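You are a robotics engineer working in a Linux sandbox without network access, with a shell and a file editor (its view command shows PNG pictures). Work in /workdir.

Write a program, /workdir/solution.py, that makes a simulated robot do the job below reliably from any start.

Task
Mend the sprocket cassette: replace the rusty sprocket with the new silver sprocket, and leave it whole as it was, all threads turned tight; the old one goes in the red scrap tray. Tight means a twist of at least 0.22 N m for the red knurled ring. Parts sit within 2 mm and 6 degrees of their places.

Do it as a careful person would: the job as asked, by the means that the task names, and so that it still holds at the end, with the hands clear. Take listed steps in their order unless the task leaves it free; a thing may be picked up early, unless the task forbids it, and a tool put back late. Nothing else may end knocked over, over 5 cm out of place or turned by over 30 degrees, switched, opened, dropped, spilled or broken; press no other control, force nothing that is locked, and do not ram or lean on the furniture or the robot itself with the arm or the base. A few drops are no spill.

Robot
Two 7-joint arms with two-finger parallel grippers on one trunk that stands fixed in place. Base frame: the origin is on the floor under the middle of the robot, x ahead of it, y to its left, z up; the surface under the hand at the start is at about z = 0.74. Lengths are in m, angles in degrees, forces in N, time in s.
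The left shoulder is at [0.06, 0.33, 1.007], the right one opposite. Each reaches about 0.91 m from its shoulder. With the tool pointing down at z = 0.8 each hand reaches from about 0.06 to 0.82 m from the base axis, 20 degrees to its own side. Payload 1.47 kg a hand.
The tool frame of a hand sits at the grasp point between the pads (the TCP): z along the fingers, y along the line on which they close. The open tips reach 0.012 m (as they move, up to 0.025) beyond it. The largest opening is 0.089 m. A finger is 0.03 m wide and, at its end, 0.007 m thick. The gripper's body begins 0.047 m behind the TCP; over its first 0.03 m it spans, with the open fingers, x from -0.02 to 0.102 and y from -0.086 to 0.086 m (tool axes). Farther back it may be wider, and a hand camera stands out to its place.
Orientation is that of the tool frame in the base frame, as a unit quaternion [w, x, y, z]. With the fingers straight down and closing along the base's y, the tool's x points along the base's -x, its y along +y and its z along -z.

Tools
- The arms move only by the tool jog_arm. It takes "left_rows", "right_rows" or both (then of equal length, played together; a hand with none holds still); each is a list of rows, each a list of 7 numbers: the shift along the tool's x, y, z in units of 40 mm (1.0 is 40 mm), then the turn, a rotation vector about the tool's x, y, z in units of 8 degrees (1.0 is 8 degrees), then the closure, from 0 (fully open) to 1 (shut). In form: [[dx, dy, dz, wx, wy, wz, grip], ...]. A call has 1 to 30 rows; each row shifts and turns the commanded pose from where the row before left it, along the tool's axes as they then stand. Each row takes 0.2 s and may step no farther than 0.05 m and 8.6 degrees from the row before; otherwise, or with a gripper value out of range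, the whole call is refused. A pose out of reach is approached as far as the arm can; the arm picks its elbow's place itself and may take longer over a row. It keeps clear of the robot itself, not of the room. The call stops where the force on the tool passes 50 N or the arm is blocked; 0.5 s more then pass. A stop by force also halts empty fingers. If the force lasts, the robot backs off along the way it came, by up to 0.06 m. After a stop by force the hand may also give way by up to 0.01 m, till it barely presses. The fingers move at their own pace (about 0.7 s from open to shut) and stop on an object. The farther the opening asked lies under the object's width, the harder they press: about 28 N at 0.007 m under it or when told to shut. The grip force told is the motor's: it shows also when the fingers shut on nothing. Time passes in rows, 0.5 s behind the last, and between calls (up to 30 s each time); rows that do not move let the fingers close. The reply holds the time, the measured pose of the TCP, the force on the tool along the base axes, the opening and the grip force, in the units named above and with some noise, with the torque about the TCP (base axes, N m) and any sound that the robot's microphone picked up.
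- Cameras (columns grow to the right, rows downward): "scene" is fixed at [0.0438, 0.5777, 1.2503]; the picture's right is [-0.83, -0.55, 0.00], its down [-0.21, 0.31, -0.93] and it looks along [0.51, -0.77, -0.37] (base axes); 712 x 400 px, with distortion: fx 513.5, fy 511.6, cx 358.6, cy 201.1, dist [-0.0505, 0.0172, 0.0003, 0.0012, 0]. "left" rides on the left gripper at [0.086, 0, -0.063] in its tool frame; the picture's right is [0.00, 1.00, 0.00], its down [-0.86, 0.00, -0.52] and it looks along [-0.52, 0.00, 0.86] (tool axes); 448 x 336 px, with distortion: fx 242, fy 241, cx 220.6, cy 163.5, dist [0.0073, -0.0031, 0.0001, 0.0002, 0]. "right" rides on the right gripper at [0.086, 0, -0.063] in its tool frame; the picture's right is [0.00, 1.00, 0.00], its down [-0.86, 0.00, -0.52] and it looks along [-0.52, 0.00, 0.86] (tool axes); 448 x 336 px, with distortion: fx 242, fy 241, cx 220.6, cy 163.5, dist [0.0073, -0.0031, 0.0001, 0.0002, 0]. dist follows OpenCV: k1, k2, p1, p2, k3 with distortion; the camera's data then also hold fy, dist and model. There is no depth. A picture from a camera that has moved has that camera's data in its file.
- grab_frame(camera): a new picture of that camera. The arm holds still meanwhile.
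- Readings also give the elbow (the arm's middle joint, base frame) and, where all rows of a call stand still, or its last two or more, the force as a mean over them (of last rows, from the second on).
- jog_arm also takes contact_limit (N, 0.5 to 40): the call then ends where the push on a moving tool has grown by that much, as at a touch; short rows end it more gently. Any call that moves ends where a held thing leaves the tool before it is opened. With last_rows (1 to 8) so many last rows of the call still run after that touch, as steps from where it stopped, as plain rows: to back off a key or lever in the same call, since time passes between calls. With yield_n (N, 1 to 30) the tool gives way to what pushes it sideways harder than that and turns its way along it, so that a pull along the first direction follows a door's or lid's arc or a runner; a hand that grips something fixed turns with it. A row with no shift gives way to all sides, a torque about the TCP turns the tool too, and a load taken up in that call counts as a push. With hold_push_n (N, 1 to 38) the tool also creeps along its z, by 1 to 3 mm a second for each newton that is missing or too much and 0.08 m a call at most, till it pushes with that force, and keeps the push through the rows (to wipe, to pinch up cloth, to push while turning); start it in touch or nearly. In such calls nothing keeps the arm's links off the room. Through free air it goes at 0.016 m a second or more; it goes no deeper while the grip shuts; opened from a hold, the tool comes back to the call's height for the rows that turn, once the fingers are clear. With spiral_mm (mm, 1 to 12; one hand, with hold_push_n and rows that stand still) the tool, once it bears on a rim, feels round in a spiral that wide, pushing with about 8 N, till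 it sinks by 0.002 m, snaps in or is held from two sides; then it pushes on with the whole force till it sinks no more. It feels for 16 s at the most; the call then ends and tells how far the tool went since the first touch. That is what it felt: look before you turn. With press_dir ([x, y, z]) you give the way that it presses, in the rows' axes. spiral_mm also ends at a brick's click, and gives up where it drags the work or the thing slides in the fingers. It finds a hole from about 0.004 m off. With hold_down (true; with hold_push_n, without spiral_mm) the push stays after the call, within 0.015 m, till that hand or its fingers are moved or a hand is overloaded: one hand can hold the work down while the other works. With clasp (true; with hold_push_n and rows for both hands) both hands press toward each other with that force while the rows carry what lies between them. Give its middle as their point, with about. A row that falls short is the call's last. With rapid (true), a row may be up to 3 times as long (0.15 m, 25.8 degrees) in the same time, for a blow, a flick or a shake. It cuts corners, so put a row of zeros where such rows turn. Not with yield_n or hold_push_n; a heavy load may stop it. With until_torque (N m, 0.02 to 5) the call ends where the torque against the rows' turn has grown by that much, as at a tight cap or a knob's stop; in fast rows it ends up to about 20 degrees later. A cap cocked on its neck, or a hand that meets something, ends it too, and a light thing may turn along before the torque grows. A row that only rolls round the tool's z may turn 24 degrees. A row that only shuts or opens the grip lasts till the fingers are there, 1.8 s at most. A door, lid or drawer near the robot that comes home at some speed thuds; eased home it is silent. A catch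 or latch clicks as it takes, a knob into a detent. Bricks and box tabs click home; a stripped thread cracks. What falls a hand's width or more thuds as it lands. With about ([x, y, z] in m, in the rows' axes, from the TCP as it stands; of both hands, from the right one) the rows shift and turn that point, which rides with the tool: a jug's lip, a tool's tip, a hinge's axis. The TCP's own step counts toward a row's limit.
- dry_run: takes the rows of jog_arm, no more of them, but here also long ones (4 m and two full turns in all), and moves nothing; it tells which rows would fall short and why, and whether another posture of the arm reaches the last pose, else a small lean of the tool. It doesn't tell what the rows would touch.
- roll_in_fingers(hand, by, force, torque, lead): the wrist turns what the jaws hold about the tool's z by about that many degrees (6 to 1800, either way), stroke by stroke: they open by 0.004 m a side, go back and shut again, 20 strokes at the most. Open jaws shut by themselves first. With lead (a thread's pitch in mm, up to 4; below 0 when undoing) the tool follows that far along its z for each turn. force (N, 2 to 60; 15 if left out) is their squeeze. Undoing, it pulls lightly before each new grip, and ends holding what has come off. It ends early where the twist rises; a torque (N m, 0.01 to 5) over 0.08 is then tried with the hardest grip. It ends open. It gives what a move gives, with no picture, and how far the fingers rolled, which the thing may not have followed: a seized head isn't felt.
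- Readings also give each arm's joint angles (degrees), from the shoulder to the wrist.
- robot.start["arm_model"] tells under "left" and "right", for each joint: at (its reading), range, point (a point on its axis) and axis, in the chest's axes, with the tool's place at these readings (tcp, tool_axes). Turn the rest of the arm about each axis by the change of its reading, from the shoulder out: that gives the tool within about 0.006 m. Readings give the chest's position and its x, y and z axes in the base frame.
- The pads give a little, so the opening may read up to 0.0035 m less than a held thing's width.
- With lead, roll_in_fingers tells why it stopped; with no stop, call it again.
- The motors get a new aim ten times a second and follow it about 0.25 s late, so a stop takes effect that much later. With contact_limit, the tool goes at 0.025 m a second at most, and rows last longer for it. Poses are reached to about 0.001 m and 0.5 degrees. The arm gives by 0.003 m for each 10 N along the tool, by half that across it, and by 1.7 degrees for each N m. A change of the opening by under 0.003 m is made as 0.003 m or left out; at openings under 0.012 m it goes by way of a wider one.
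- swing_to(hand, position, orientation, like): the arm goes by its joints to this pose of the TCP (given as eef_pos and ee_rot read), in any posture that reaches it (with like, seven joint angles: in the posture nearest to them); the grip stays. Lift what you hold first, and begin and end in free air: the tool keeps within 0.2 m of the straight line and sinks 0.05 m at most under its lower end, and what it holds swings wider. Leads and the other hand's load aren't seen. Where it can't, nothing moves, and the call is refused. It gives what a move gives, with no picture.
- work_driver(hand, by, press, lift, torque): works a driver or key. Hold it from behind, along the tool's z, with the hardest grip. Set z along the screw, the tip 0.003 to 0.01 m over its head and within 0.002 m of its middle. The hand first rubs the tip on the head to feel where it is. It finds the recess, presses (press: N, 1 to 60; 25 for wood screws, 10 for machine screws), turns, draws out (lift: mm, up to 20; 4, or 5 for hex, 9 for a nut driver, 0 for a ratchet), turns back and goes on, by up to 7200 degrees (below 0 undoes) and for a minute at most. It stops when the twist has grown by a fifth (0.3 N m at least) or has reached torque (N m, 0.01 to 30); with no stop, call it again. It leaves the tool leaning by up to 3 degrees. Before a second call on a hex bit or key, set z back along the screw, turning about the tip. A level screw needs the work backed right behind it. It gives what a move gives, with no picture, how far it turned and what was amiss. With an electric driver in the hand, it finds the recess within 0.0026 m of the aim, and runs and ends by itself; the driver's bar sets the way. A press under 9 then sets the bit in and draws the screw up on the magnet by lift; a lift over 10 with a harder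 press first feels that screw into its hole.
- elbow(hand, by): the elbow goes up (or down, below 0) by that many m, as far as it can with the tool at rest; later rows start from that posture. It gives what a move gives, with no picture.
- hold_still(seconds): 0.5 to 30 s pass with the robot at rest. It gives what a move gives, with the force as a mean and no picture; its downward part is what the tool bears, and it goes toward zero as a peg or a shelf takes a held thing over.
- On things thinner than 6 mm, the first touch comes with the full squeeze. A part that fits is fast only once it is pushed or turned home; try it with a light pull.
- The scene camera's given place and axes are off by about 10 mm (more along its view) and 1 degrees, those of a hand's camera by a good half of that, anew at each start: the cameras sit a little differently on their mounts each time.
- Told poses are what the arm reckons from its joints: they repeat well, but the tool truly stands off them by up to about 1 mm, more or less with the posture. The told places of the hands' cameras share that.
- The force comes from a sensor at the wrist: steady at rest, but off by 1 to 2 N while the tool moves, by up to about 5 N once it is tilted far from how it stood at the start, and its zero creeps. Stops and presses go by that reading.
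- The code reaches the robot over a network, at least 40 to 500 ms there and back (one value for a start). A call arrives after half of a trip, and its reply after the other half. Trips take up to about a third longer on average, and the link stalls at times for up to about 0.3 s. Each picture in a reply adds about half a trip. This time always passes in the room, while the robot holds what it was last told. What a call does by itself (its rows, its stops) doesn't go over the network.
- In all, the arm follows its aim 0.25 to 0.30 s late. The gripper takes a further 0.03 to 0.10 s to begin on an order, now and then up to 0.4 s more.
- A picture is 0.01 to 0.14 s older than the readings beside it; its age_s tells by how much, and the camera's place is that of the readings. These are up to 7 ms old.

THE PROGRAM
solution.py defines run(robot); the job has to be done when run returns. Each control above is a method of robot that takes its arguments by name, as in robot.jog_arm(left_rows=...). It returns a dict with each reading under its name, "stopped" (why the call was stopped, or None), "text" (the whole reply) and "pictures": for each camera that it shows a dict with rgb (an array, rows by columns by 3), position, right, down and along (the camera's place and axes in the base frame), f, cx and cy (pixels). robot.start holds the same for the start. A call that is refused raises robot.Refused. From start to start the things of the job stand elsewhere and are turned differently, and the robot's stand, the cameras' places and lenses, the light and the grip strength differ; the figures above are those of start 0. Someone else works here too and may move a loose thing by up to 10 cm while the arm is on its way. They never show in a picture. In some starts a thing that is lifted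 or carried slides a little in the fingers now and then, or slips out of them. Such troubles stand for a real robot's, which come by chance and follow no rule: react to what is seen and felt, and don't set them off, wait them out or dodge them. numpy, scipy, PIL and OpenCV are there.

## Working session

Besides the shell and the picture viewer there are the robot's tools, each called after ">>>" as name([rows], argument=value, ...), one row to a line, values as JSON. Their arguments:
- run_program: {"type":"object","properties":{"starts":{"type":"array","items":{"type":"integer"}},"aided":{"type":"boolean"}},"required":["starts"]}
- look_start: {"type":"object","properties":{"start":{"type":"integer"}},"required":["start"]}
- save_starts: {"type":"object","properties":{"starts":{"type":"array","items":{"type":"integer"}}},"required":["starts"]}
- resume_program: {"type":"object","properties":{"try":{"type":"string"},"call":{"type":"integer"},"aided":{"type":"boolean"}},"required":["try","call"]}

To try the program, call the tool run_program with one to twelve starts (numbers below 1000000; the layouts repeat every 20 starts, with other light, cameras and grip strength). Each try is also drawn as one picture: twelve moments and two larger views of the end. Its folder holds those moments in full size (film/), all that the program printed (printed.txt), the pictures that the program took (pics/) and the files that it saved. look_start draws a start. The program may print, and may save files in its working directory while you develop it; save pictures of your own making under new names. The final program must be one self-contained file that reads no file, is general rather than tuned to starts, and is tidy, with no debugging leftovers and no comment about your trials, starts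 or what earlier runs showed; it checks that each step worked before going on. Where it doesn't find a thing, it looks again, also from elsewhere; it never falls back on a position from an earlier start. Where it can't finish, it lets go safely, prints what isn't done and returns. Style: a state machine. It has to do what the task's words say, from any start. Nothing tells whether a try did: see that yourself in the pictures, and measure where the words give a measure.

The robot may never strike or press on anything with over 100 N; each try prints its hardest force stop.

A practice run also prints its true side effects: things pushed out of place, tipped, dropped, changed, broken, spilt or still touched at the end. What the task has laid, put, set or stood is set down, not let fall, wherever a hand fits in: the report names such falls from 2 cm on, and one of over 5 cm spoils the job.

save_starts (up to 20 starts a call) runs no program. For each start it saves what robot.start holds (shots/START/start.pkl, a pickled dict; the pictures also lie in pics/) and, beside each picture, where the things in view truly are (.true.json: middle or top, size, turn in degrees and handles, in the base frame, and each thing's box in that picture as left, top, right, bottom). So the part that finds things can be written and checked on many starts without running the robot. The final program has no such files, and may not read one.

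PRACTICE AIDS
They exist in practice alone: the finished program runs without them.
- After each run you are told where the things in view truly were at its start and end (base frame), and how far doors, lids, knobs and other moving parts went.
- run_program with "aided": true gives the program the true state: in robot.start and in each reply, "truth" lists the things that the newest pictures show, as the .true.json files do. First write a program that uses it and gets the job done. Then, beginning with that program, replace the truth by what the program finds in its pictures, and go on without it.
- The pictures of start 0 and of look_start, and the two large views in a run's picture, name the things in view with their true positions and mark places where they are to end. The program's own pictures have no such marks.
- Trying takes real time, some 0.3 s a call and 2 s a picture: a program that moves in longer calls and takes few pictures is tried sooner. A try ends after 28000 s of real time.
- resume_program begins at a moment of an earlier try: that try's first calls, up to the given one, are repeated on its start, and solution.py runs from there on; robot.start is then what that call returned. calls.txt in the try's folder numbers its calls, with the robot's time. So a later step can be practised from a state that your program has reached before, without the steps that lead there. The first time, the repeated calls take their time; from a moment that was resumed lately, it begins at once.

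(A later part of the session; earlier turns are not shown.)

>>> run_program(starts=[0,1,3,5,7,8,11,12,14,16,17,19], aided=true)

```text
start 0: the program ran to its end; ended at 1377 s after 552 calls; force stops 0; side effects: none; picture: runs/047_start0/film.png
truly, at the start (base frame, m): new silver sprocket middle [0.504, 0.053, 0.766], turned -73.0 degrees; gold sprocket middle [0.53, -0.07, 0.879], turned -90.0 degrees; black sprocket middle [0.53, -0.07, 0.884], turned -90.0 degrees; red knurled ring middle [0.53, -0.07, 0.888], turned -90.0 degrees; rusty sprocket middle [0.53, -0.07, 0.874], turned -90.0 degrees; scrap tray top [0.445, -0.216, 0.744], turned -64.0 degrees; sprocket board middle [0.518, 0.137, 0.754], turned -73.0 degrees; red scrap tray middle [0.445, -0.216, 0.752], turned -64.0 degrees; red peg cap middle [0.505, 0.318, 0.763], turned -90.0 degrees; brass striker ring middle [0.551, 0.318, 0.763], turned -90.0 degrees; red peg cap middle [0.505, 0.37, 0.763], turned -90.0 degrees
truly, at the end (base frame, m): new silver sprocket middle [0.565, 0.085, 0.757], turned -83.0 degrees; gold sprocket middle [0.382, 0.086, 0.742], turned -89.0 degrees; black sprocket middle [0.359, -0.089, 0.742], turned -92.0 degrees; red knurled ring middle [0.395, -0.006, 0.746], turned 124.0 degrees; rusty sprocket middle [0.444, -0.215, 0.746], turned -105.0 degrees; scrap tray top [0.445, -0.216, 0.744], turned -64.0 degrees; sprocket board middle [0.531, 0.152, 0.754], turned -67.0 degrees; cassette leaflet middle [0.818, 0.003, 0.873], turned -88.0 degrees; brass striker ring middle [0.551, 0.318, 0.763], turned -90.0 degrees; red peg cap middle [0.505, 0.318, 0.763], turned -90.0 degrees; bell dome middle [0.615, 0.344, 0.765], turned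 -90.0 degrees; dome board middle [0.567, 0.344, 0.752], turned -90.0 degrees; red scrap tray middle [0.445, -0.216, 0.752], turned -64.0 degrees
150s the red ring slipped (test)
261s the black sprocket slipped (test)
393s the silver sprocket slipped (test)
490s the fingers do not get round the silver sprocket
597s the fingers do not get round the silver sprocket
717s the fingers do not get round the silver sprocket
725s the right arm did not get where it was sent
840s the fingers do not get round the silver sprocket
847s the right arm did not get where it was sent
848s the right arm did not get where it was sent
943s the right arm did not get where it was sent
1052s the fingers did not get hold of the silver sprocket
1154s the right arm did not get where it was sent
1267s the fingers did not get hold of the silver sprocket
1376s the right arm did not get where it was sent
1377s the right arm did not get where it was sent
1377s Not done: the silver sprocket is not on the hub; the gold sprocket is not on the hub; the black sprocket is not on the hub; the red ring is not on the hub; the ring is not tightened.

start 1: the program ran to its end; ended at 498 s after 271 calls; force stops 0; side effects: none; picture: runs/047_start1/film.png
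truly, at the start (base frame, m): new silver sprocket middle [0.611, 0.237, 0.766], turned -91.0 degrees; gold sprocket middle [0.68, 0.08, 0.879], turned -90.0 degrees; black sprocket middle [0.68, 0.08, 0.884], turned -90.0 degrees; red knurled ring middle [0.68, 0.08, 0.888], turned -90.0 degrees; rusty sprocket middle [0.68, 0.08, 0.874], turned -90.0 degrees; scrap tray top [0.572, -0.088, 0.744], turned -89.0 degrees; red scrap tray middle [0.572, -0.088, 0.752], turned -89.0 degrees
truly, at the end (base frame, m): 
242s the gold sprocket slipped (test)
391s the rusty sprocket slipped (test)
498s Not done: the rusty sprocket is not in the scrap tray; the silver sprocket is not on the hub; the gold sprocket is not on the hub; the black sprocket is not on the hub; the red ring is not on the hub; the ring is not tightened.

start 3: the program ran to its end; ended at 826 s after 430 calls; force stops 1, the hardest at 50 N; side effects: none; picture: runs/047_start3/film.png
truly, at the start (base frame, m): new silver sprocket middle [0.365, 0.118, 0.766], turned -98.0 degrees; gold sprocket middle [0.48, -0.02, 0.879], turned -90.0 degrees; black sprocket middle [0.48, -0.02, 0.884], turned -90.0 degrees; red knurled ring middle [0.48, -0.02, 0.888], turned -90.0 degrees; rusty sprocket middle [0.48, -0.02, 0.874], turned -90.0 degrees; scrap tray top [0.437, -0.208, 0.744], turned -79.0 degrees; red scrap tray middle [0.437, -0.208, 0.752], turned -79.0 degrees; sprocket board middle [0.413, 0.188, 0.754], turned -98.0 degrees
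truly, at the end (base frame, m): 
164s the red ring slipped (test)
268s the gold sprocket slipped (test)
324s the fingers did not get hold of the gold sprocket
436s the rusty sprocket slipped (test)
465s the fingers did not get hold of the rusty sprocket
494s the fingers did not get hold of the rusty sprocket
522s the fingers did not get hold of the rusty sprocket
556s the fingers did not get hold of the rusty sprocket
585s the fingers did not get hold of the rusty sprocket
614s the rusty sprocket slipped out of the fingers
652s the fingers did not get hold of the rusty sprocket
681s the fingers did not get hold of the rusty sprocket
716s the fingers did not get hold of the rusty sprocket
750s the fingers did not get hold of the rusty sprocket
785s the fingers did not get hold of the rusty sprocket
814s the rusty sprocket slipped out of the fingers
826s Not done: the rusty sprocket is not in the scrap tray; the silver sprocket is not on the hub; the gold sprocket is not on the hub; the black sprocket is not on the hub; the red ring is not on the hub; the ring is not tightened.

start 5: the program ran to its end; ended at 702 s after 310 calls; force stops 0; side effects: none; picture: runs/047_start5/film.png
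truly, at the start (base frame, m): new silver sprocket middle [0.499, 0.057, 0.766], turned -92.0 degrees; gold sprocket middle [0.53, -0.07, 0.879], turned -90.0 degrees; black sprocket middle [0.53, -0.07, 0.884], turned -90.0 degrees; red knurled ring middle [0.53, -0.07, 0.888], turned -90.0 degrees; rusty sprocket middle [0.53, -0.07, 0.874], turned -90.0 degrees; scrap tray top [0.485, -0.285, 0.744], turned -122.0 degrees; sprocket board middle [0.54, 0.131, 0.754], turned -92.0 degrees; red peg cap middle [0.505, 0.318, 0.763], turned -90.0 degrees; red scrap tray middle [0.485, -0.285, 0.752], turned -122.0 degrees; brass striker ring middle [0.551, 0.318, 0.763], turned -90.0 degrees; red peg cap middle [0.505, 0.37, 0.763], turned -90.0 degrees
truly, at the end (base frame, m): new silver sprocket middle [0.499, 0.057, 0.766], turned -92.0 degrees; gold sprocket middle [0.53, -0.07, 0.879], turned -90.0 degrees; black sprocket middle [0.394, 0.005, 0.742], turned -47.0 degrees; red knurled ring middle [0.395, -0.133, 0.746], turned 47.0 degrees; rusty sprocket middle [0.53, -0.07, 0.874], turned -90.0 degrees; scrap tray top [0.485, -0.285, 0.744], turned -122.0 degrees; red scrap tray middle [0.485, -0.285, 0.752], turned -122.0 degrees
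152s the red ring slipped (test)
181s the red ring slipped (test)
293s the black sprocket slipped (test)
390s the fingers did not get hold of the black sprocket
416s the fingers did not get hold of the black sprocket
442s the fingers did not get hold of the black sprocket
468s the fingers did not get hold of the black sprocket
495s the fingers did not get hold of the black sprocket
521s the fingers did not get hold of the black sprocket
547s the fingers did not get hold of the black sprocket
573s the fingers did not get hold of the black sprocket
599s the fingers did not get hold of the black sprocket
625s the fingers did not get hold of the black sprocket
652s the fingers did not get hold of the black sprocket
678s the fingers did not get hold of the black sprocket
693s the black sprocket slipped out of the fingers
694s the black sprocket slipped out of the fingers
702s Not done: the rusty sprocket is not in the scrap tray; the silver sprocket is not on the hub; the black sprocket is not on the hub; the red ring is not on the hub; the ring is not tightened.

start 7: the program ran to its end; ended at 491 s after 285 calls; force stops 0; side effects: none; picture: runs/047_start7/film.png
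truly, at the start (base frame, m): new silver sprocket middle [0.579, 0.105, 0.766], turned -103.0 degrees; gold sprocket middle [0.58, -0.02, 0.879], turned -90.0 degrees; black sprocket middle [0.58, -0.02, 0.884], turned -90.0 degrees; red knurled ring middle [0.58, -0.02, 0.888], turned -90.0 degrees; rusty sprocket middle [0.58, -0.02, 0.874], turned -90.0 degrees; scrap tray top [0.538, -0.169, 0.744], turned -106.0 degrees; sprocket board middle [0.633, 0.171, 0.754], turned -103.0 degrees; red peg cap middle [0.555, 0.368, 0.763], turned -90.0 degrees
truly, at the end (base frame, m): new silver sprocket middle [0.76, -0.065, 0.742], turned -83.0 degrees; gold sprocket middle [0.405, -0.137, 0.742], turned -89.0 degrees; black sprocket middle [0.432, -0.049, 0.742], turned -82.0 degrees; red knurled ring middle [0.467, 0.08, 0.746], turned 1.0 degrees; rusty sprocket middle [0.538, -0.168, 0.746], turned -117.0 degrees; scrap tray top [0.538, -0.17, 0.744], turned -106.0 degrees
142s the red ring slipped (test)
293s the silver sprocket slipped (test)
322s the silver sprocket slipped (test)
375s the silver sprocket is not in sight
484s the place is out of the left arm's reach
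484s the place is out of the left arm's reach
484s the place is out of the left arm's reach
484s the place is out of the left arm's reach
484s the place is out of the left arm's reach
484s the place is out of the left arm's reach
484s the place is out of the left arm's reach
484s the place is out of the left arm's reach
484s the place is out of the left arm's reach
484s the place is out of the left arm's reach
484s the place is out of the left arm's reach
491s Not done: the silver sprocket is not on the hub; the gold sprocket is not on the hub; the black sprocket is not on the hub; the red ring is not on the hub; the ring is not tightened.

start 8: the program ran to its end; ended at 360 s after 209 calls; force stops 0; side effects: none; picture: runs/047_start8/film.png
truly, at the start (base frame, m): new silver sprocket middle [0.55, 0.197, 0.766], turned -65.0 degrees; gold sprocket middle [0.63, 0.08, 0.879], turned -90.0 degrees; black sprocket middle [0.63, 0.08, 0.884], turned -90.0 degrees; red knurled ring middle [0.63, 0.08, 0.888], turned -90.0 degrees; rusty sprocket middle [0.63, 0.08, 0.874], turned -90.0 degrees; scrap tray top [0.513, -0.038, 0.744], turned -58.0 degrees; red scrap tray middle [0.513, -0.038, 0.752], turned -58.0 degrees
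truly, at the end (base frame, m): new silver sprocket middle [0.55, 0.198, 0.766], turned -63.0 degrees; gold sprocket middle [0.556, 0.117, 0.742], turned -28.0 degrees; black sprocket middle [0.434, 0.199, 0.742], turned -90.0 degrees; red knurled ring middle [0.475, 0.116, 0.746], turned -178.0 degrees; rusty sprocket middle [0.63, 0.08, 0.874], turned -90.0 degrees; scrap tray top [0.513, -0.038, 0.744], turned -58.0 degrees
218s the gold sprocket slipped (test)
228s the hand has no room to get at the gold sprocket
228s the hand has no room to get at the gold sprocket
241s the hand has no room to get at the gold sprocket
254s the hand has no room to get at the gold sprocket
266s the hand has no room to get at the gold sprocket
279s the hand has no room to get at the gold sprocket
292s the hand has no room to get at the gold sprocket
304s the hand has no room to get at the gold sprocket
317s the hand has no room to get at the gold sprocket
329s the hand has no room to get at the gold sprocket
342s the hand has no room to get at the gold sprocket
355s the hand has no room to get at the gold sprocket
360s Not done: the rusty sprocket is not in the scrap tray; the silver sprocket is not on the hub; the gold sprocket is not on the hub; the black sprocket is not on the hub; the red ring is not on the hub; the ring is not tightened.

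start 11: the program ran to its end; ended at 873 s after 390 calls; force stops 0; side effects: none; picture: runs/047_start11/film.png
truly, at the start (base frame, m): new silver sprocket middle [0.518, 0.093, 0.766], turned -127.0 degrees; gold sprocket middle [0.68, -0.02, 0.879], turned -90.0 degrees; black sprocket middle [0.68, -0.02, 0.884], turned -90.0 degrees; red knurled ring middle [0.68, -0.02, 0.888], turned -90.0 degrees; rusty sprocket middle [0.68, -0.02, 0.874], turned -90.0 degrees; scrap tray top [0.563, -0.119, 0.744], turned -85.0 degrees
truly, at the end (base frame, m): new silver sprocket middle [0.532, 0.104, 0.765], turned -132.0 degrees; gold sprocket middle [0.624, -0.284, 0.742], turned -90.0 degrees; black sprocket middle [0.441, -0.22, 0.742], turned 150.0 degrees; red knurled ring middle [0.483, 0.004, 0.746], turned 175.0 degrees; rusty sprocket middle [0.564, -0.118, 0.746], turned -54.0 degrees; scrap tray top [0.563, -0.119, 0.744], turned -85.0 degrees; sprocket board middle [0.596, 0.137, 0.754], turned -128.0 degrees; red scrap tray middle [0.563, -0.119, 0.752], turned -85.0 degrees; red peg cap middle [0.655, 0.368, 0.763], turned -90.0 degrees; brass striker ring middle [0.701, 0.368, 0.763], turned -90.0 degrees; dome board middle [0.717, 0.394, 0.752], turned -90.0 degrees; bell dome middle [0.765, 0.394, 0.765], turned -90.0 degrees; cassette leaflet middle [0.943, 0.011, 0.873], turned -76.0 degrees
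181s the black sprocket slipped (test)
218s the black sprocket slipped (test)
410s the silver sprocket slipped (test)
511s the fingers do not get round the silver sprocket
517s the right arm did not get where it was sent
518s the right arm did not get where it was sent
519s the right arm did not get where it was sent
613s the right arm did not get where it was sent
734s the silver sprocket is not where it was seen
739s the right arm did not get where it was sent
740s the right arm did not get where it was sent
741s the right arm did not get where it was sent
864s the fingers do not get round the silver sprocket
870s the right arm did not get where it was sent
872s the right arm did not get where it was sent
872s the right arm did not get where it was sent
872s Not done: the silver sprocket is not on the hub; the gold sprocket is not on the hub; the black sprocket is not on the hub; the red ring is not on the hub; the ring is not tightened.

start 12: the program ran to its end; ended at 513 s after 273 calls; force stops 0; side effects: cassette rusty was dropped, not set down; picture: runs/047_start12/film.png
truly, at the start (base frame, m): new silver sprocket middle [0.576, 0.108, 0.766], turned -75.0 degrees; gold sprocket middle [0.63, -0.02, 0.879], turned -90.0 degrees; black sprocket middle [0.63, -0.02, 0.884], turned -90.0 degrees; red knurled ring middle [0.63, -0.02, 0.888], turned -90.0 degrees; rusty sprocket middle [0.63, -0.02, 0.874], turned -90.0 degrees; scrap tray top [0.671, -0.222, 0.744], turned -78.0 degrees
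truly, at the end (base frame, m): new silver sprocket middle [0.576, 0.108, 0.766], turned -75.0 degrees; gold sprocket middle [0.446, -0.06, 0.742], turned -88.0 degrees; black sprocket middle [0.487, 0.025, 0.742], turned -87.0 degrees; red knurled ring middle [0.518, -0.119, 0.746], turned -83.0 degrees; rusty sprocket middle [0.638, -0.063, 0.779], turned -109.0 degrees; scrap tray top [0.671, -0.222, 0.744], turned -78.0 degrees; red scrap tray middle [0.671, -0.222, 0.752], turned -78.0 degrees; sprocket board middle [0.593, 0.191, 0.754], turned -75.0 degrees; cassette leaflet middle [0.941, -0.058, 0.873], turned -78.0 degrees
207s the black sprocket slipped (test)
304s the rusty sprocket slipped (test)
386s the rusty sprocket slipped (test)
492s the right arm did not get where it was sent
496s the right arm did not get where it was sent
498s the right arm did not get where it was sent
499s the right arm did not get where it was sent
501s the right arm did not get where it was sent
502s the right arm did not get where it was sent
504s the right arm did not get where it was sent
505s the right arm did not get where it was sent
507s the right arm did not get where it was sent
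508s the right arm did not get where it was sent
510s the right arm did not get where it was sent
511s the right arm did not get where it was sent
512s the right arm did not get where it was sent
512s Not done: the rusty sprocket is not in the scrap tray; the silver sprocket is not on the hub; the gold sprocket is not on the hub; the black sprocket is not on the hub; the red ring is not on the hub; the ring is not tightened.

start 14: the program ran to its end; ended at 1523 s after 731 calls; force stops 0; side effects: none; picture: runs/047_start14/film.png
truly, at the start (base frame, m): new silver sprocket middle [0.403, 0.174, 0.766], turned -97.0 degrees; gold sprocket middle [0.48, 0.03, 0.879], turned -90.0 degrees; black sprocket middle [0.48, 0.03, 0.884], turned -90.0 degrees; red knurled ring middle [0.48, 0.03, 0.888], turned -90.0 degrees; rusty sprocket middle [0.48, 0.03, 0.874], turned -90.0 degrees; scrap tray top [0.489, -0.172, 0.744], turned -97.0 degrees; sprocket board middle [0.45, 0.245, 0.754], turned -97.0 degrees; red peg cap middle [0.455, 0.418, 0.763], turned -90.0 degrees; brass striker ring middle [0.501, 0.418, 0.763], turned -90.0 degrees
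truly, at the end (base frame, m): new silver sprocket middle [0.48, 0.03, 0.874], turned -90.0 degrees; gold sprocket middle [0.48, 0.03, 0.879], turned -10.0 degrees; red knurled ring middle [0.368, -0.07, 0.746], turned 33.0 degrees; rusty sprocket middle [0.49, -0.171, 0.746], turned -120.0 degrees; scrap tray top [0.489, -0.172, 0.744], turned -97.0 degrees; sprocket board middle [0.45, 0.245, 0.754], turned -97.0 degrees; dome board middle [0.517, 0.444, 0.752], turned -90.0 degrees; bell dome middle [0.565, 0.444, 0.765], turned -90.0 degrees
175s the red ring slipped (test)
249s the black sprocket slipped (test)
282s the black sprocket slipped out of the fingers
460s the silver sprocket slipped (test)
634s the gold sprocket slipped (test)
722s the black sprocket slipped out of the fingers
757s the black sprocket slipped (test)
885s the black sprocket slipped (test)
936s too few pictures show the part
1064s the pictures do not agree with each other
1155s too few pictures show the part
1217s too few pictures show the part
1279s the pictures do not agree with each other
1522s Not done: the black sprocket is not on the hub; the red ring is not on the hub; the ring is not tightened.

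start 16: the program ran to its end; ended at 286 s after 165 calls; force stops 0; side effects: none; picture: runs/047_start16/film.png
truly, at the start (base frame, m): new silver sprocket middle [0.63, 0.215, 0.766], turned -78.0 degrees; gold sprocket middle [0.68, 0.08, 0.879], turned -90.0 degrees; black sprocket middle [0.68, 0.08, 0.884], turned -90.0 degrees; red knurled ring middle [0.68, 0.08, 0.888], turned -90.0 degrees; rusty sprocket middle [0.68, 0.08, 0.874], turned -90.0 degrees; scrap tray top [0.692, -0.122, 0.744], turned -95.0 degrees
truly, at the end (base frame, m): 
187s the black sprocket slipped (test)
259s the hand has no room to get at the black sprocket
271s the hand has no room to get at the black sprocket
271s the hand has no room to get at the black sprocket
273s the hand has no room to get at the black sprocket
273s the hand has no room to get at the black sprocket
273s the hand has no room to get at the black sprocket
273s the hand has no room to get at the black sprocket
273s the hand has no room to get at the black sprocket
273s the hand has no room to get at the black sprocket
273s the hand has no room to get at the black sprocket
273s the hand has no room to get at the black sprocket
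285s Not done: the rusty sprocket is not in the scrap tray; the silver sprocket is not on the hub; the black sprocket is not on the hub; the red ring is not on the hub; the ring is not tightened.

start 17: the program ran to its end; ended at 1982 s after 951 calls; force stops 0; side effects: none; picture: runs/047_start17/film.png
truly, at the start (base frame, m): new silver sprocket middle [0.396, 0.207, 0.766], turned -78.0 degrees; gold sprocket middle [0.48, 0.08, 0.879], turned -90.0 degrees; black sprocket middle [0.48, 0.08, 0.884], turned -90.0 degrees; red knurled ring middle [0.48, 0.08, 0.888], turned -90.0 degrees; rusty sprocket middle [0.48, 0.08, 0.874], turned -90.0 degrees; scrap tray top [0.485, -0.144, 0.744], turned -86.0 degrees; sprocket board middle [0.418, 0.289, 0.754], turned -78.0 degrees; red peg cap middle [0.455, 0.468, 0.763], turned -90.0 degrees; red scrap tray middle [0.485, -0.144, 0.752], turned -86.0 degrees; brass striker ring middle [0.501, 0.468, 0.763], turned -90.0 degrees; red peg cap middle [0.455, 0.52, 0.763], turned -90.0 degrees
truly, at the end (base frame, m): new silver sprocket middle [0.48, 0.08, 0.874], turned -90.0 degrees; gold sprocket middle [0.48, 0.08, 0.879], turned -90.0 degrees; black sprocket middle [0.414, 0.082, 0.747], turned -41.0 degrees; red knurled ring middle [0.357, -0.024, 0.746], turned -82.0 degrees; rusty sprocket middle [0.482, -0.146, 0.746], turned -154.0 degrees; scrap tray top [0.482, -0.146, 0.744], turned -87.0 degrees; red peg cap middle [0.455, 0.468, 0.763], turned -90.0 degrees; sprocket board middle [0.418, 0.289, 0.754], turned -78.0 degrees; red peg cap middle [0.455, 0.52, 0.763], turned -90.0 degrees; brass striker ring middle [0.501, 0.468, 0.763], turned -90.0 degrees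; brass striker ring middle [0.501, 0.52, 0.763], turned -90.0 degrees; dome board middle [0.517, 0.494, 0.752], turned -90.0 degrees
160s the red ring slipped (test)
180s the red ring is not where it was seen
202s the red ring slipped (test)
272s the red ring slipped out of the fingers
314s the red ring slipped out of the fingers
498s the rusty sprocket slipped (test)
540s the rusty sprocket slipped out of the fingers
598s the rusty sprocket slipped out of the fingers
730s the gold sprocket slipped (test)
1000s the black sprocket slipped (test)
1039s the black sprocket slipped (test)
1104s the black sprocket slipped (test)
1135s the black sprocket slipped out of the fingers
1169s the black sprocket slipped (test)
1304s the pictures do not agree with each other
1539s the hand has no room to get at the black sprocket
1600s the pictures do not agree with each other
1739s the pictures do not agree with each other
1806s the pictures do not agree with each other
1981s Not done: the black sprocket is not on the hub; the red ring is not on the hub; the ring is not tightened.

start 19: the program ran to its end; ended at 1657 s after 624 calls; force stops 0; side effects: cassette rusty was dropped, not set down; picture: runs/047_start19/film.png
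truly, at the start (base frame, m): new silver sprocket middle [0.439, 0.056, 0.766], turned -82.0 degrees; gold sprocket middle [0.53, -0.07, 0.879], turned -90.0 degrees; black sprocket middle [0.53, -0.07, 0.884], turned -90.0 degrees; red knurled ring middle [0.53, -0.07, 0.888], turned -90.0 degrees; rusty sprocket middle [0.53, -0.07, 0.874], turned -90.0 degrees; scrap tray top [0.546, -0.23, 0.744], turned -84.0 degrees; sprocket board middle [0.467, 0.136, 0.754], turned -82.0 degrees; red peg cap middle [0.505, 0.318, 0.763], turned -90.0 degrees; brass striker ring middle [0.551, 0.318, 0.763], turned -90.0 degrees; red peg cap middle [0.505, 0.37, 0.763], turned -90.0 degrees; red scrap tray middle [0.546, -0.23, 0.752], turned -84.0 degrees
truly, at the end (base frame, m): 
207s the black sprocket slipped (test)
310s the gold sprocket slipped (test)
340s the gold sprocket slipped (test)
467s the rusty sprocket slipped (test)
658s the rusty sprocket slipped (test)
732s the rusty sprocket is not in sight
807s the rusty sprocket is not in sight
972s the rusty sprocket is not in sight
1049s the rusty sprocket is not in sight
1128s the rusty sprocket is not in sight
1204s the rusty sprocket is not in sight
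1280s too few pictures show the part
1362s the rusty sprocket is not in sight
1441s the rusty sprocket is not in sight
1573s the rusty sprocket is not in sight
1649s the rusty sprocket is not in sight
1657s Not done: the rusty sprocket is not in the scrap tray; the silver sprocket is not on the hub; the gold sprocket is not on the hub; the black sprocket is not on the hub; the red ring is not on the hub; the ring is not tightened.
```

```bash
cd /workdir; ls dev; wc -l dev/*.py; cat dev/head.py; cat dev/p4_arm.py
```

```text
base.py
build.py
c1.py
dbg.py
e1.py
e2.py
e3.py
e4.py
e5.py
e6.py
e7.py
e8.py
head.py
lg.sh
m.py
mont.py
off.py
p1_vision.py
p2_outline.py
p2b_parts.py
p3_find.py
p4_arm.py
p5_job.py
stopfit.py
sum.sh
t1.py
t10.py
t2.py
t3.py
t4.py
t5.py
t6.py
t7.py
t8.py
t9.py
vis.py
x1.py
x2.py
x3.py
x4.py
x5.py
x6.py
    86 dev/base.py
    10 dev/build.py
    28 dev/c1.py
    79 dev/dbg.py
    22 dev/e1.py
    19 dev/e2.py
    24 dev/e3.py
    16 dev/e4.py
    17 dev/e5.py
    11 dev/e6.py
    16 dev/e7.py
    17 dev/e8.py
    56 dev/head.py
     9 dev/m.py
    16 dev/mont.py
    24 dev/off.py
   131 dev/p1_vision.py
   162 dev/p2_outline.py
   223 dev/p2b_parts.py
    43 dev/p3_find.py
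   281 dev/p4_arm.py
   803 dev/p5_job.py
     9 dev/stopfit.py
    23 dev/t1.py
    18 dev/t10.py
    32 dev/t2.py
    22 dev/t3.py
    28 dev/t4.py
    32 dev/t5.py
    20 dev/t6.py
    11 dev/t7.py
    30 dev/t8.py
    18 dev/t9.py
    20 dev/vis.py
    11 dev/x1.py
    25 dev/x2.py
     7 dev/x3.py
    25 dev/x4.py
    11 dev/x5.py
    42 dev/x6.py
  2477 total
"""Mend a sprocket cassette: swap the rusty sprocket for the silver one and screw the ring tight.

One arm works at the hub. It lays the ring and the two small sprockets on bare table, scraps the
rusty one and builds the stack up again. The other arm helps where something lies out of reach,
and takes over a part that has fallen upside down, to turn it.
Lengths are in m and angles in degrees unless said otherwise.
"""
import copy
import math
from collections import Counter

import cv2
import numpy as np
from scipy.optimize import least_squares
from scipy.spatial.transform import Rotation

# The robot
TABLE_Z = 0.74
WIDE_OPEN = 0.0889
WRIST_REACH = 0.645
WRIST_ROLL = 135.0          # how far the last joint is used to either side
MOUNT_SPREAD = (0.5, 0.5, 0.5, 5, 5, 10)    # how far a hand's camera may sit off: degrees, mm

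# The cassette. Heights count from the top of the tight ring.
TABLE = -0.1546
PEG_TOP = TABLE + 0.029     # top of a sprocket that lies on a peg of the board
BOARD = TABLE + 0.012
HUB_RIM = -0.008
RING_FREE = 0.0064          # top of the ring where it rests on the start of its thread
OVER_AXLE = 0.046           # TCP height at which a held part passes over the axle
HAND_OVER = (0.34, 0.0, 1.03)   # in the base frame: where the hands meet
SWING = 0.1                 # TCP height from which the arm may go by its joints
PITCH = 0.00106
SPLINES = 9
FLATS = 18                  # a sprocket's rim holds best at so many turns of the hand
TIGHT = 0.22                # N m

# Half a tooth, from its middle: share of the pitch, depth under the tip.
NEW_TOOTH = ((0, 0), (0.115, 0), (0.145, 0.0007), (0.235, 0.0035), (0.315, 0.00465), (0.4, 0.0052), (0.5, 0.0055))
WORN_TOOTH = ((0, 0), (0.05, 0), (0.11, 0.0013), (0.19, 0.0033), (0.29, 0.0046), (0.4, 0.0052), (0.5, 0.0055))

# The shares of red, green and blue in the parts' colours.
TINTS = {"grey": (0.346, 0.334, 0.32), "gold": (0.442, 0.36, 0.198), "brown": (0.44, 0.31, 0.25),
         "red": (0.59, 0.22, 0.19)}

TRAY_SIZE = (0.148, 0.118)
TRAY_FLOOR, TRAY_RIM = 0.004, 0.025


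class Trouble(Exception):
    """A step did not work."""


class Lost(Trouble):
    """A held part has left the fingers."""


# ---------------------------------------------------------------- an arm

DOWN = np.diag([-1.0, 1.0, -1.0])
STILL = np.zeros(6)
UPRIGHT = np.zeros(2)
UP = np.array([0.0, 0.0, 1.0])


def tool_axes(yaw, lean=UPRIGHT):
    """The tool pointing down. At yaw 0 it closes along y, with its camera toward the robot."""
    return turn_about([lean[0], lean[1], 0.0]) @ turn_z(yaw) @ DOWN


def yaw_and_lean(axes, near):
    """The reverse of `tool_axes`, with the yaw within half a turn of `near`."""
    hinge = np.cross([0.0, 0.0, -1.0], axes[:, 2])
    sine = np.linalg.norm(hinge)
    lean = hinge / max(sine, 1e-12) * math.degrees(math.atan2(sine, -axes[2, 2]))
    level = turn_about(lean).T @ axes @ DOWN
    return near + wrap(math.degrees(math.atan2(level[1, 0], level[0, 0])) - near), lean[:2]


def fingertips(gap):
    """How far the fingertips reach past the TCP: the fingers swing on 55 mm links."""
    return math.sqrt(0.055 ** 2 - (gap / 2 - 0.009) ** 2) - 0.03


def reach_to(axes, gap, normal):
    """From the TCP to the fingertips: to their middle or, on a slanting face, to the end that meets it first."""
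    slant = axes[:, 0] @ normal
    end = -0.009 * np.sign(slant) if abs(slant) > 0.07 else 0.0
    return axes @ [end, 0, fingertips(gap)] - 0.006 * abs(slant) * normal


def along_fingers(distance):
    """Short steps along the tool's z, which end gently at a touch."""
    count = math.ceil(abs(distance) / 0.002)
    return [[0, 0, distance / count, 0, 0, 0]] * count


class Arm:
    def __init__(self, robot, side):
        self.robot, self.side = robot, side
        self.sign = 1 if side == "left" else -1
        self.shoulder = np.array([0.06, 0.33 * self.sign, 1.007])
        self.opening = WIDE_OPEN
        self.mount = np.zeros(6)    # the camera's error
        self.calibrated = False
        self.wood = None            # the table's tone in this camera
        self.load = None            # the held part
        self.grasp = None           # its pose in the tool frame
        self.depth = 0.0            # how far along the fingers it lay when it was gripped
        self.knocked = False        # whether its last move was stopped
        self.read(robot.start)
        self.aim, self.aim_axes = self.place, self.axes     # the commanded pose

    def read(self, reply):
        def reading(name):
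            return np.array(reply[f"{self.side}_{name}"], float)

        self.place, self.joints = reading("eef_pos"), reading("joint angles")
        self.axes = Rotation.from_quat(np.roll(reading("ee_rot"), -1)).as_matrix()
        self.yaw = yaw_and_lean(self.axes, self.easy_yaw(self.place) + self.sign * self.joints[6])[0]
        self.gap, self.squeeze = float(reading("finger_gap")), float(reading("finger_force"))
        self.torque = reading("torque")
        self.force = reading("ft_force")  #DBG

    def follow(self, reply):
        """Take in the reply to a move, and make sure that the load is still there."""
        self.read(reply)
        log_call(self, reply)  #DBG
        astray = np.linalg.norm(self.aim - self.place) > 0.002 or np.abs(self.aim_axes - self.axes).max() > 0.03
        if reply["stopped"] or astray:
            self.aim, self.aim_axes = self.place, self.axes
        if self.load and self.squeeze < 5:
            raise Lost(f"the {self.load.name} slipped out of the fingers")

    @property
    def lean(self):
        """How the tool is meant to lean: a slight lean is only the arm's give."""
        lean = yaw_and_lean(self.aim_axes, self.yaw)[1]
        return lean if np.linalg.norm(lean) > 4 else UPRIGHT

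    def tips(self, gap, normal):
        return reach_to(tool_axes(self.yaw, self.lean), gap, normal)

    # What it can reach

    def bearing(self, place):
        return math.degrees(math.atan2(place[1] - self.shoulder[1], place[0] - self.shoulder[0]))

    def ceiling(self, place):
        """The highest that the TCP gets over a place, pointing down."""
        out = apart(place, self.shoulder) - 0.076
        return self.shoulder[2] - 0.247 + math.sqrt(max(WRIST_REACH ** 2 - out ** 2, 0.0))

    def nearest(self, place):
        """The place, drawn toward the shoulder till it is in reach."""
        place = np.array(place, float)
        back = at(self.shoulder - place, 0.0) / apart(self.shoulder, place)
        while self.ceiling(place) < place[2]:
            place += 0.001 * back
        return place

    def easy_yaw(self, place):
        """The yaw at which the last joint stands in its middle."""
        return self.bearing(place) + 180 * self.sign

    def yaw_range(self, place):
        return self.easy_yaw(place) - WRIST_ROLL, self.easy_yaw(place) + WRIST_ROLL

    def in_range(self, place, yaw):
        return float(np.clip(yaw, *self.yaw_range(place)))

    # Moves

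    def jog(self, steps, **limits):
        """Play steps of shift (m) and turn (degrees) in the tool's axes. Tells whether it was stopped."""
        closure = min(1.0, max(0.0, 1 - self.opening / WIDE_OPEN))
        for first in range(0, len(steps), 30):
            batch = np.array(steps[first:first + 30], float)
            rows = [[*row, closure] for row in (batch / [0.04, 0.04, 0.04, 8, 8, 8]).tolist()]
            reply = self.robot.jog_arm(**{f"{self.side}_rows": rows}, **limits)
            for step in batch:
                self.aim, self.aim_axes = self.aim + self.aim_axes @ step[:3], self.aim_axes @ turn_about(step[3:])
            self.follow(reply)
            if reply["stopped"]:
                return True
        return False

    def steps(self, place, yaw, stride, lean=None):
        """Steps along a straight line, which dips where it would leave the arm's reach."""
        from_yaw, from_lean = yaw_and_lean(self.aim_axes, self.yaw)
        turn = 0.0 if yaw is None else yaw - from_yaw
        tip = (self.lean if lean is None else lean) - from_lean
        count = max(1, math.ceil((abs(turn) + np.linalg.norm(tip)) / 8.2))
        while True:
            shares = np.linspace(0, 1, count + 1)
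            points = self.aim + shares[:, None] * (place - self.aim)
            points[1:, 2] = [min(point[2], self.ceiling(point) + 0.002) for point in points[1:]]
            if np.linalg.norm(np.diff(points, axis=0), axis=1).max() <= stride or count > 150:
                break
            count += 1
        axes = [tool_axes(from_yaw + share * turn, from_lean + share * tip) for share in shares]
        return [np.r_[a.T @ (q - p), Rotation.from_matrix(a.T @ b).as_rotvec(degrees=True)]
                for p, q, a, b in zip(points, points[1:], axes, axes[1:])]

    def move(self, place, yaw=None, stride=0.04, settle=1, lean=None):
        """Go on a straight line. After a knock, or leaning where room is scarce, go slowly and stop at a touch."""
        limits = {"contact_limit": 12.0} if self.knocked or self.lean.any() else {}
        self.knocked = stopped = self.jog(self.steps(place, yaw, stride, lean) + [STILL] * settle, **limits)
        over = self.place[2] - min(place[2], self.ceiling(place))
        turned = yaw is None or abs(self.yaw - yaw) < 5
        if stopped or apart(self.place, place) > 0.006 or not -0.02 < over < 0.006 or not turned:
            raise Trouble(f"the {self.side} arm did not get where it was sent")

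    def rise(self, z):
        if min(z, self.ceiling(self.place)) > self.place[2] + 0.0015:
            self.move(at(self.aim, z))

    def wound_up(self):
        """On straight lines the elbow drifts aside and the shoulder's joints wind up."""
        return abs(self.joints[2]) > 25

    def swing(self, place, yaw, z):
        """Rise to z and go by the joints to that height over the place, into the posture with the elbow up."""
        if self.place[2] < z - 0.003:
            self.move(self.nearest(at(self.place, z)))
        place = self.nearest(at(place, max(place[2], z)))
        roll = float(np.clip(yaw - self.easy_yaw(place), -160, 160))
        posture = [-self.sign * self.bearing(place), 0, 0, 120, 0, 80, self.sign * roll]
        try:
            self.swing_to(place, tool_axes(self.easy_yaw(place) + roll), like=posture)
        except self.robot.Refused:
            log("PRINT swing refused", __import__("sys").exc_info()[1])  #DBG
            self.move(place, yaw, lean=UPRIGHT)

    def swing_to(self, place, axes, **posture):
        turn = np.roll(Rotation.from_matrix(axes).as_quat(), 1)
        reply = self.robot.swing_to(hand=self.side, position=place.tolist(), orientation=turn.tolist(), **posture)
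        self.aim, self.aim_axes = place, axes
        self.follow(reply)

    def feel(self, distance, limit=4.0):
        """Go along the fingers till something is met. Tells whether something was."""
        return self.jog(along_fingers(distance), contact_limit=limit)

    def press(self, **search):
        """Push lightly along the fingers, then give way to whatever pushes them sideways."""
        if not self.jog([STILL], hold_push_n=8, **search):
            self.feel(0.002, limit=1.0)

    def twist(self, angle, lift=0.0, stride=23.0, **limits):
        count = max(1, math.ceil(abs(angle) / stride))
        return self.jog([[0, 0, -lift / count, 0, 0, -angle / count]] * count, **limits)

    def turn_tight(self, torque):
        """Turn what is gripped on, and let go of it. Tells whether the wrist has felt that torque."""
        reply = self.robot.roll_in_fingers(hand=self.side, by=90, force=30, torque=torque, lead=1000 * PITCH)
        self.load = None
        self.follow(reply)
        self.opening = self.gap
        return "rose to the torque" in str(reply["stopped"])

    # The fingers

    def open(self, gap=WIDE_OPEN):
        self.load = None
        if gap != self.opening:
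            self.opening = gap
            self.jog([STILL])

    def grip(self, part, seen):
        self.open(part.width - 0.012)
        if abs(self.gap - part.width) > 0.004 or self.squeeze < 8:
            self.open(part.width + 0.012)
            raise Trouble(f"the fingers did not get hold of the {part.name}")
        self.load, self.grasp = part, seen.within(self.place, self.axes)
        self.depth = self.grasp.place[2]

    def held(self):
        """Where the held part is."""
        return self.grasp.carried(self.place, self.axes)

    def touch(self, part, place, yaw=None, slack=0.004, normal=UP):
        """Feel the height of a part's top, expected at `place`, with the fingertips."""
        start = place - self.tips(part.touch_gap, normal) + (slack + 0.002) * normal
        self.rise(start[2])
        self.open(part.touch_gap)
        if apart(self.place, start) > 0.003 or yaw is not None and abs(yaw - self.yaw) > 3:
            self.move(at(start, self.aim[2]), yaw)
        self.jog(self.steps(start, yaw, 0.005) + along_fingers(2 * slack + 0.005), contact_limit=4.0)
        top = place[2] + (self.place + self.tips(self.gap, normal) - place) @ normal
        log("   touch", part.name, "found-expected", (top - place[2]) * 1000)  #DBG
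        self.rise(self.place[2] + 0.002)
        return top

    def take(self, part, seen, less=0.0, more=0.0):
        """From just over a part, put the fingers round it and grip it: less deep than usual, or more if they can."""
        self.open(part.width + 0.012)
        normal = seen.axes[:, 2]
        place = seen.place - self.tips(part.width, normal) - (part.bite - less) * normal
        self.jog(self.steps(place - more * normal, None, 0.002), contact_limit=5.0)
        if (self.place - place) @ normal > 0.0015:
            raise Trouble(f"the fingers do not get round the {part.name}")
        self.grip(part, seen)

    # The camera

    def look(self, past_load=False):
        reply = self.robot.grab_frame(camera=self.side)
        log_truth(reply)  #DBG
        return self.view(reply["pictures"][self.side], past_load)

    def view(self, picture, past_load=False):
        view = View(picture, self.mount)
        tip = fingertips(self.gap) + 0.0005
        for side in (-1, 1):
            finger = [(x, side * (self.gap / 2 + y), z) for x in (-0.016, 0.016)
                      for y, z in ((-0.0004, tip), (0.009, tip), (-0.0004, -0.03), (0.04, -0.03))]
            view.hide(np.array(finger) @ self.axes.T + self.place, 1 if self.calibrated else 4)
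        if past_load and self.load:
            view.hide(self.load.body(self.held().place))
        return view

    def inspect_load(self, view=None):
        """Measure how the held part sits in the fingers. Tells whether it sits level and at the depth it was taken."""
        if not self.calibrated:
            return False
        part, expected, view = self.load, self.held(), view or self.look()
        seen = part.find(view, expected.place, 0.012, [expected.place[2]], expected, 2.5, 6.0)
        if seen is None:
            log("   in hand", part.name, "NOT SEEN")  #DBG
            return False
        log("   raw z", (seen.place[2] - expected.place[2]) * 1000)  #DBG
        doubt = np.clip(0.8 * (seen.place[2] - expected.place[2]), -0.0008, 0.0008)
        seen = part.orient(view, seen, expected.yaw).at_height(seen.place[2] - doubt, view.eye)
        self.grasp = seen.within(self.place, self.axes)
        log("   in hand", part.name, "offset", self.grasp.place * 1000, "deep", 1000 * (self.depth - self.grasp.place[2]), "moved", (seen.place - expected.place) * 1000, wrap(seen.yaw - expected.yaw), "tilt", seen.tilt, "q", seen.quality, "at", seen.place)  #DBG
        return seen.tilt < 4 and abs(self.grasp.place[2] - self.depth) < 0.0018
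```

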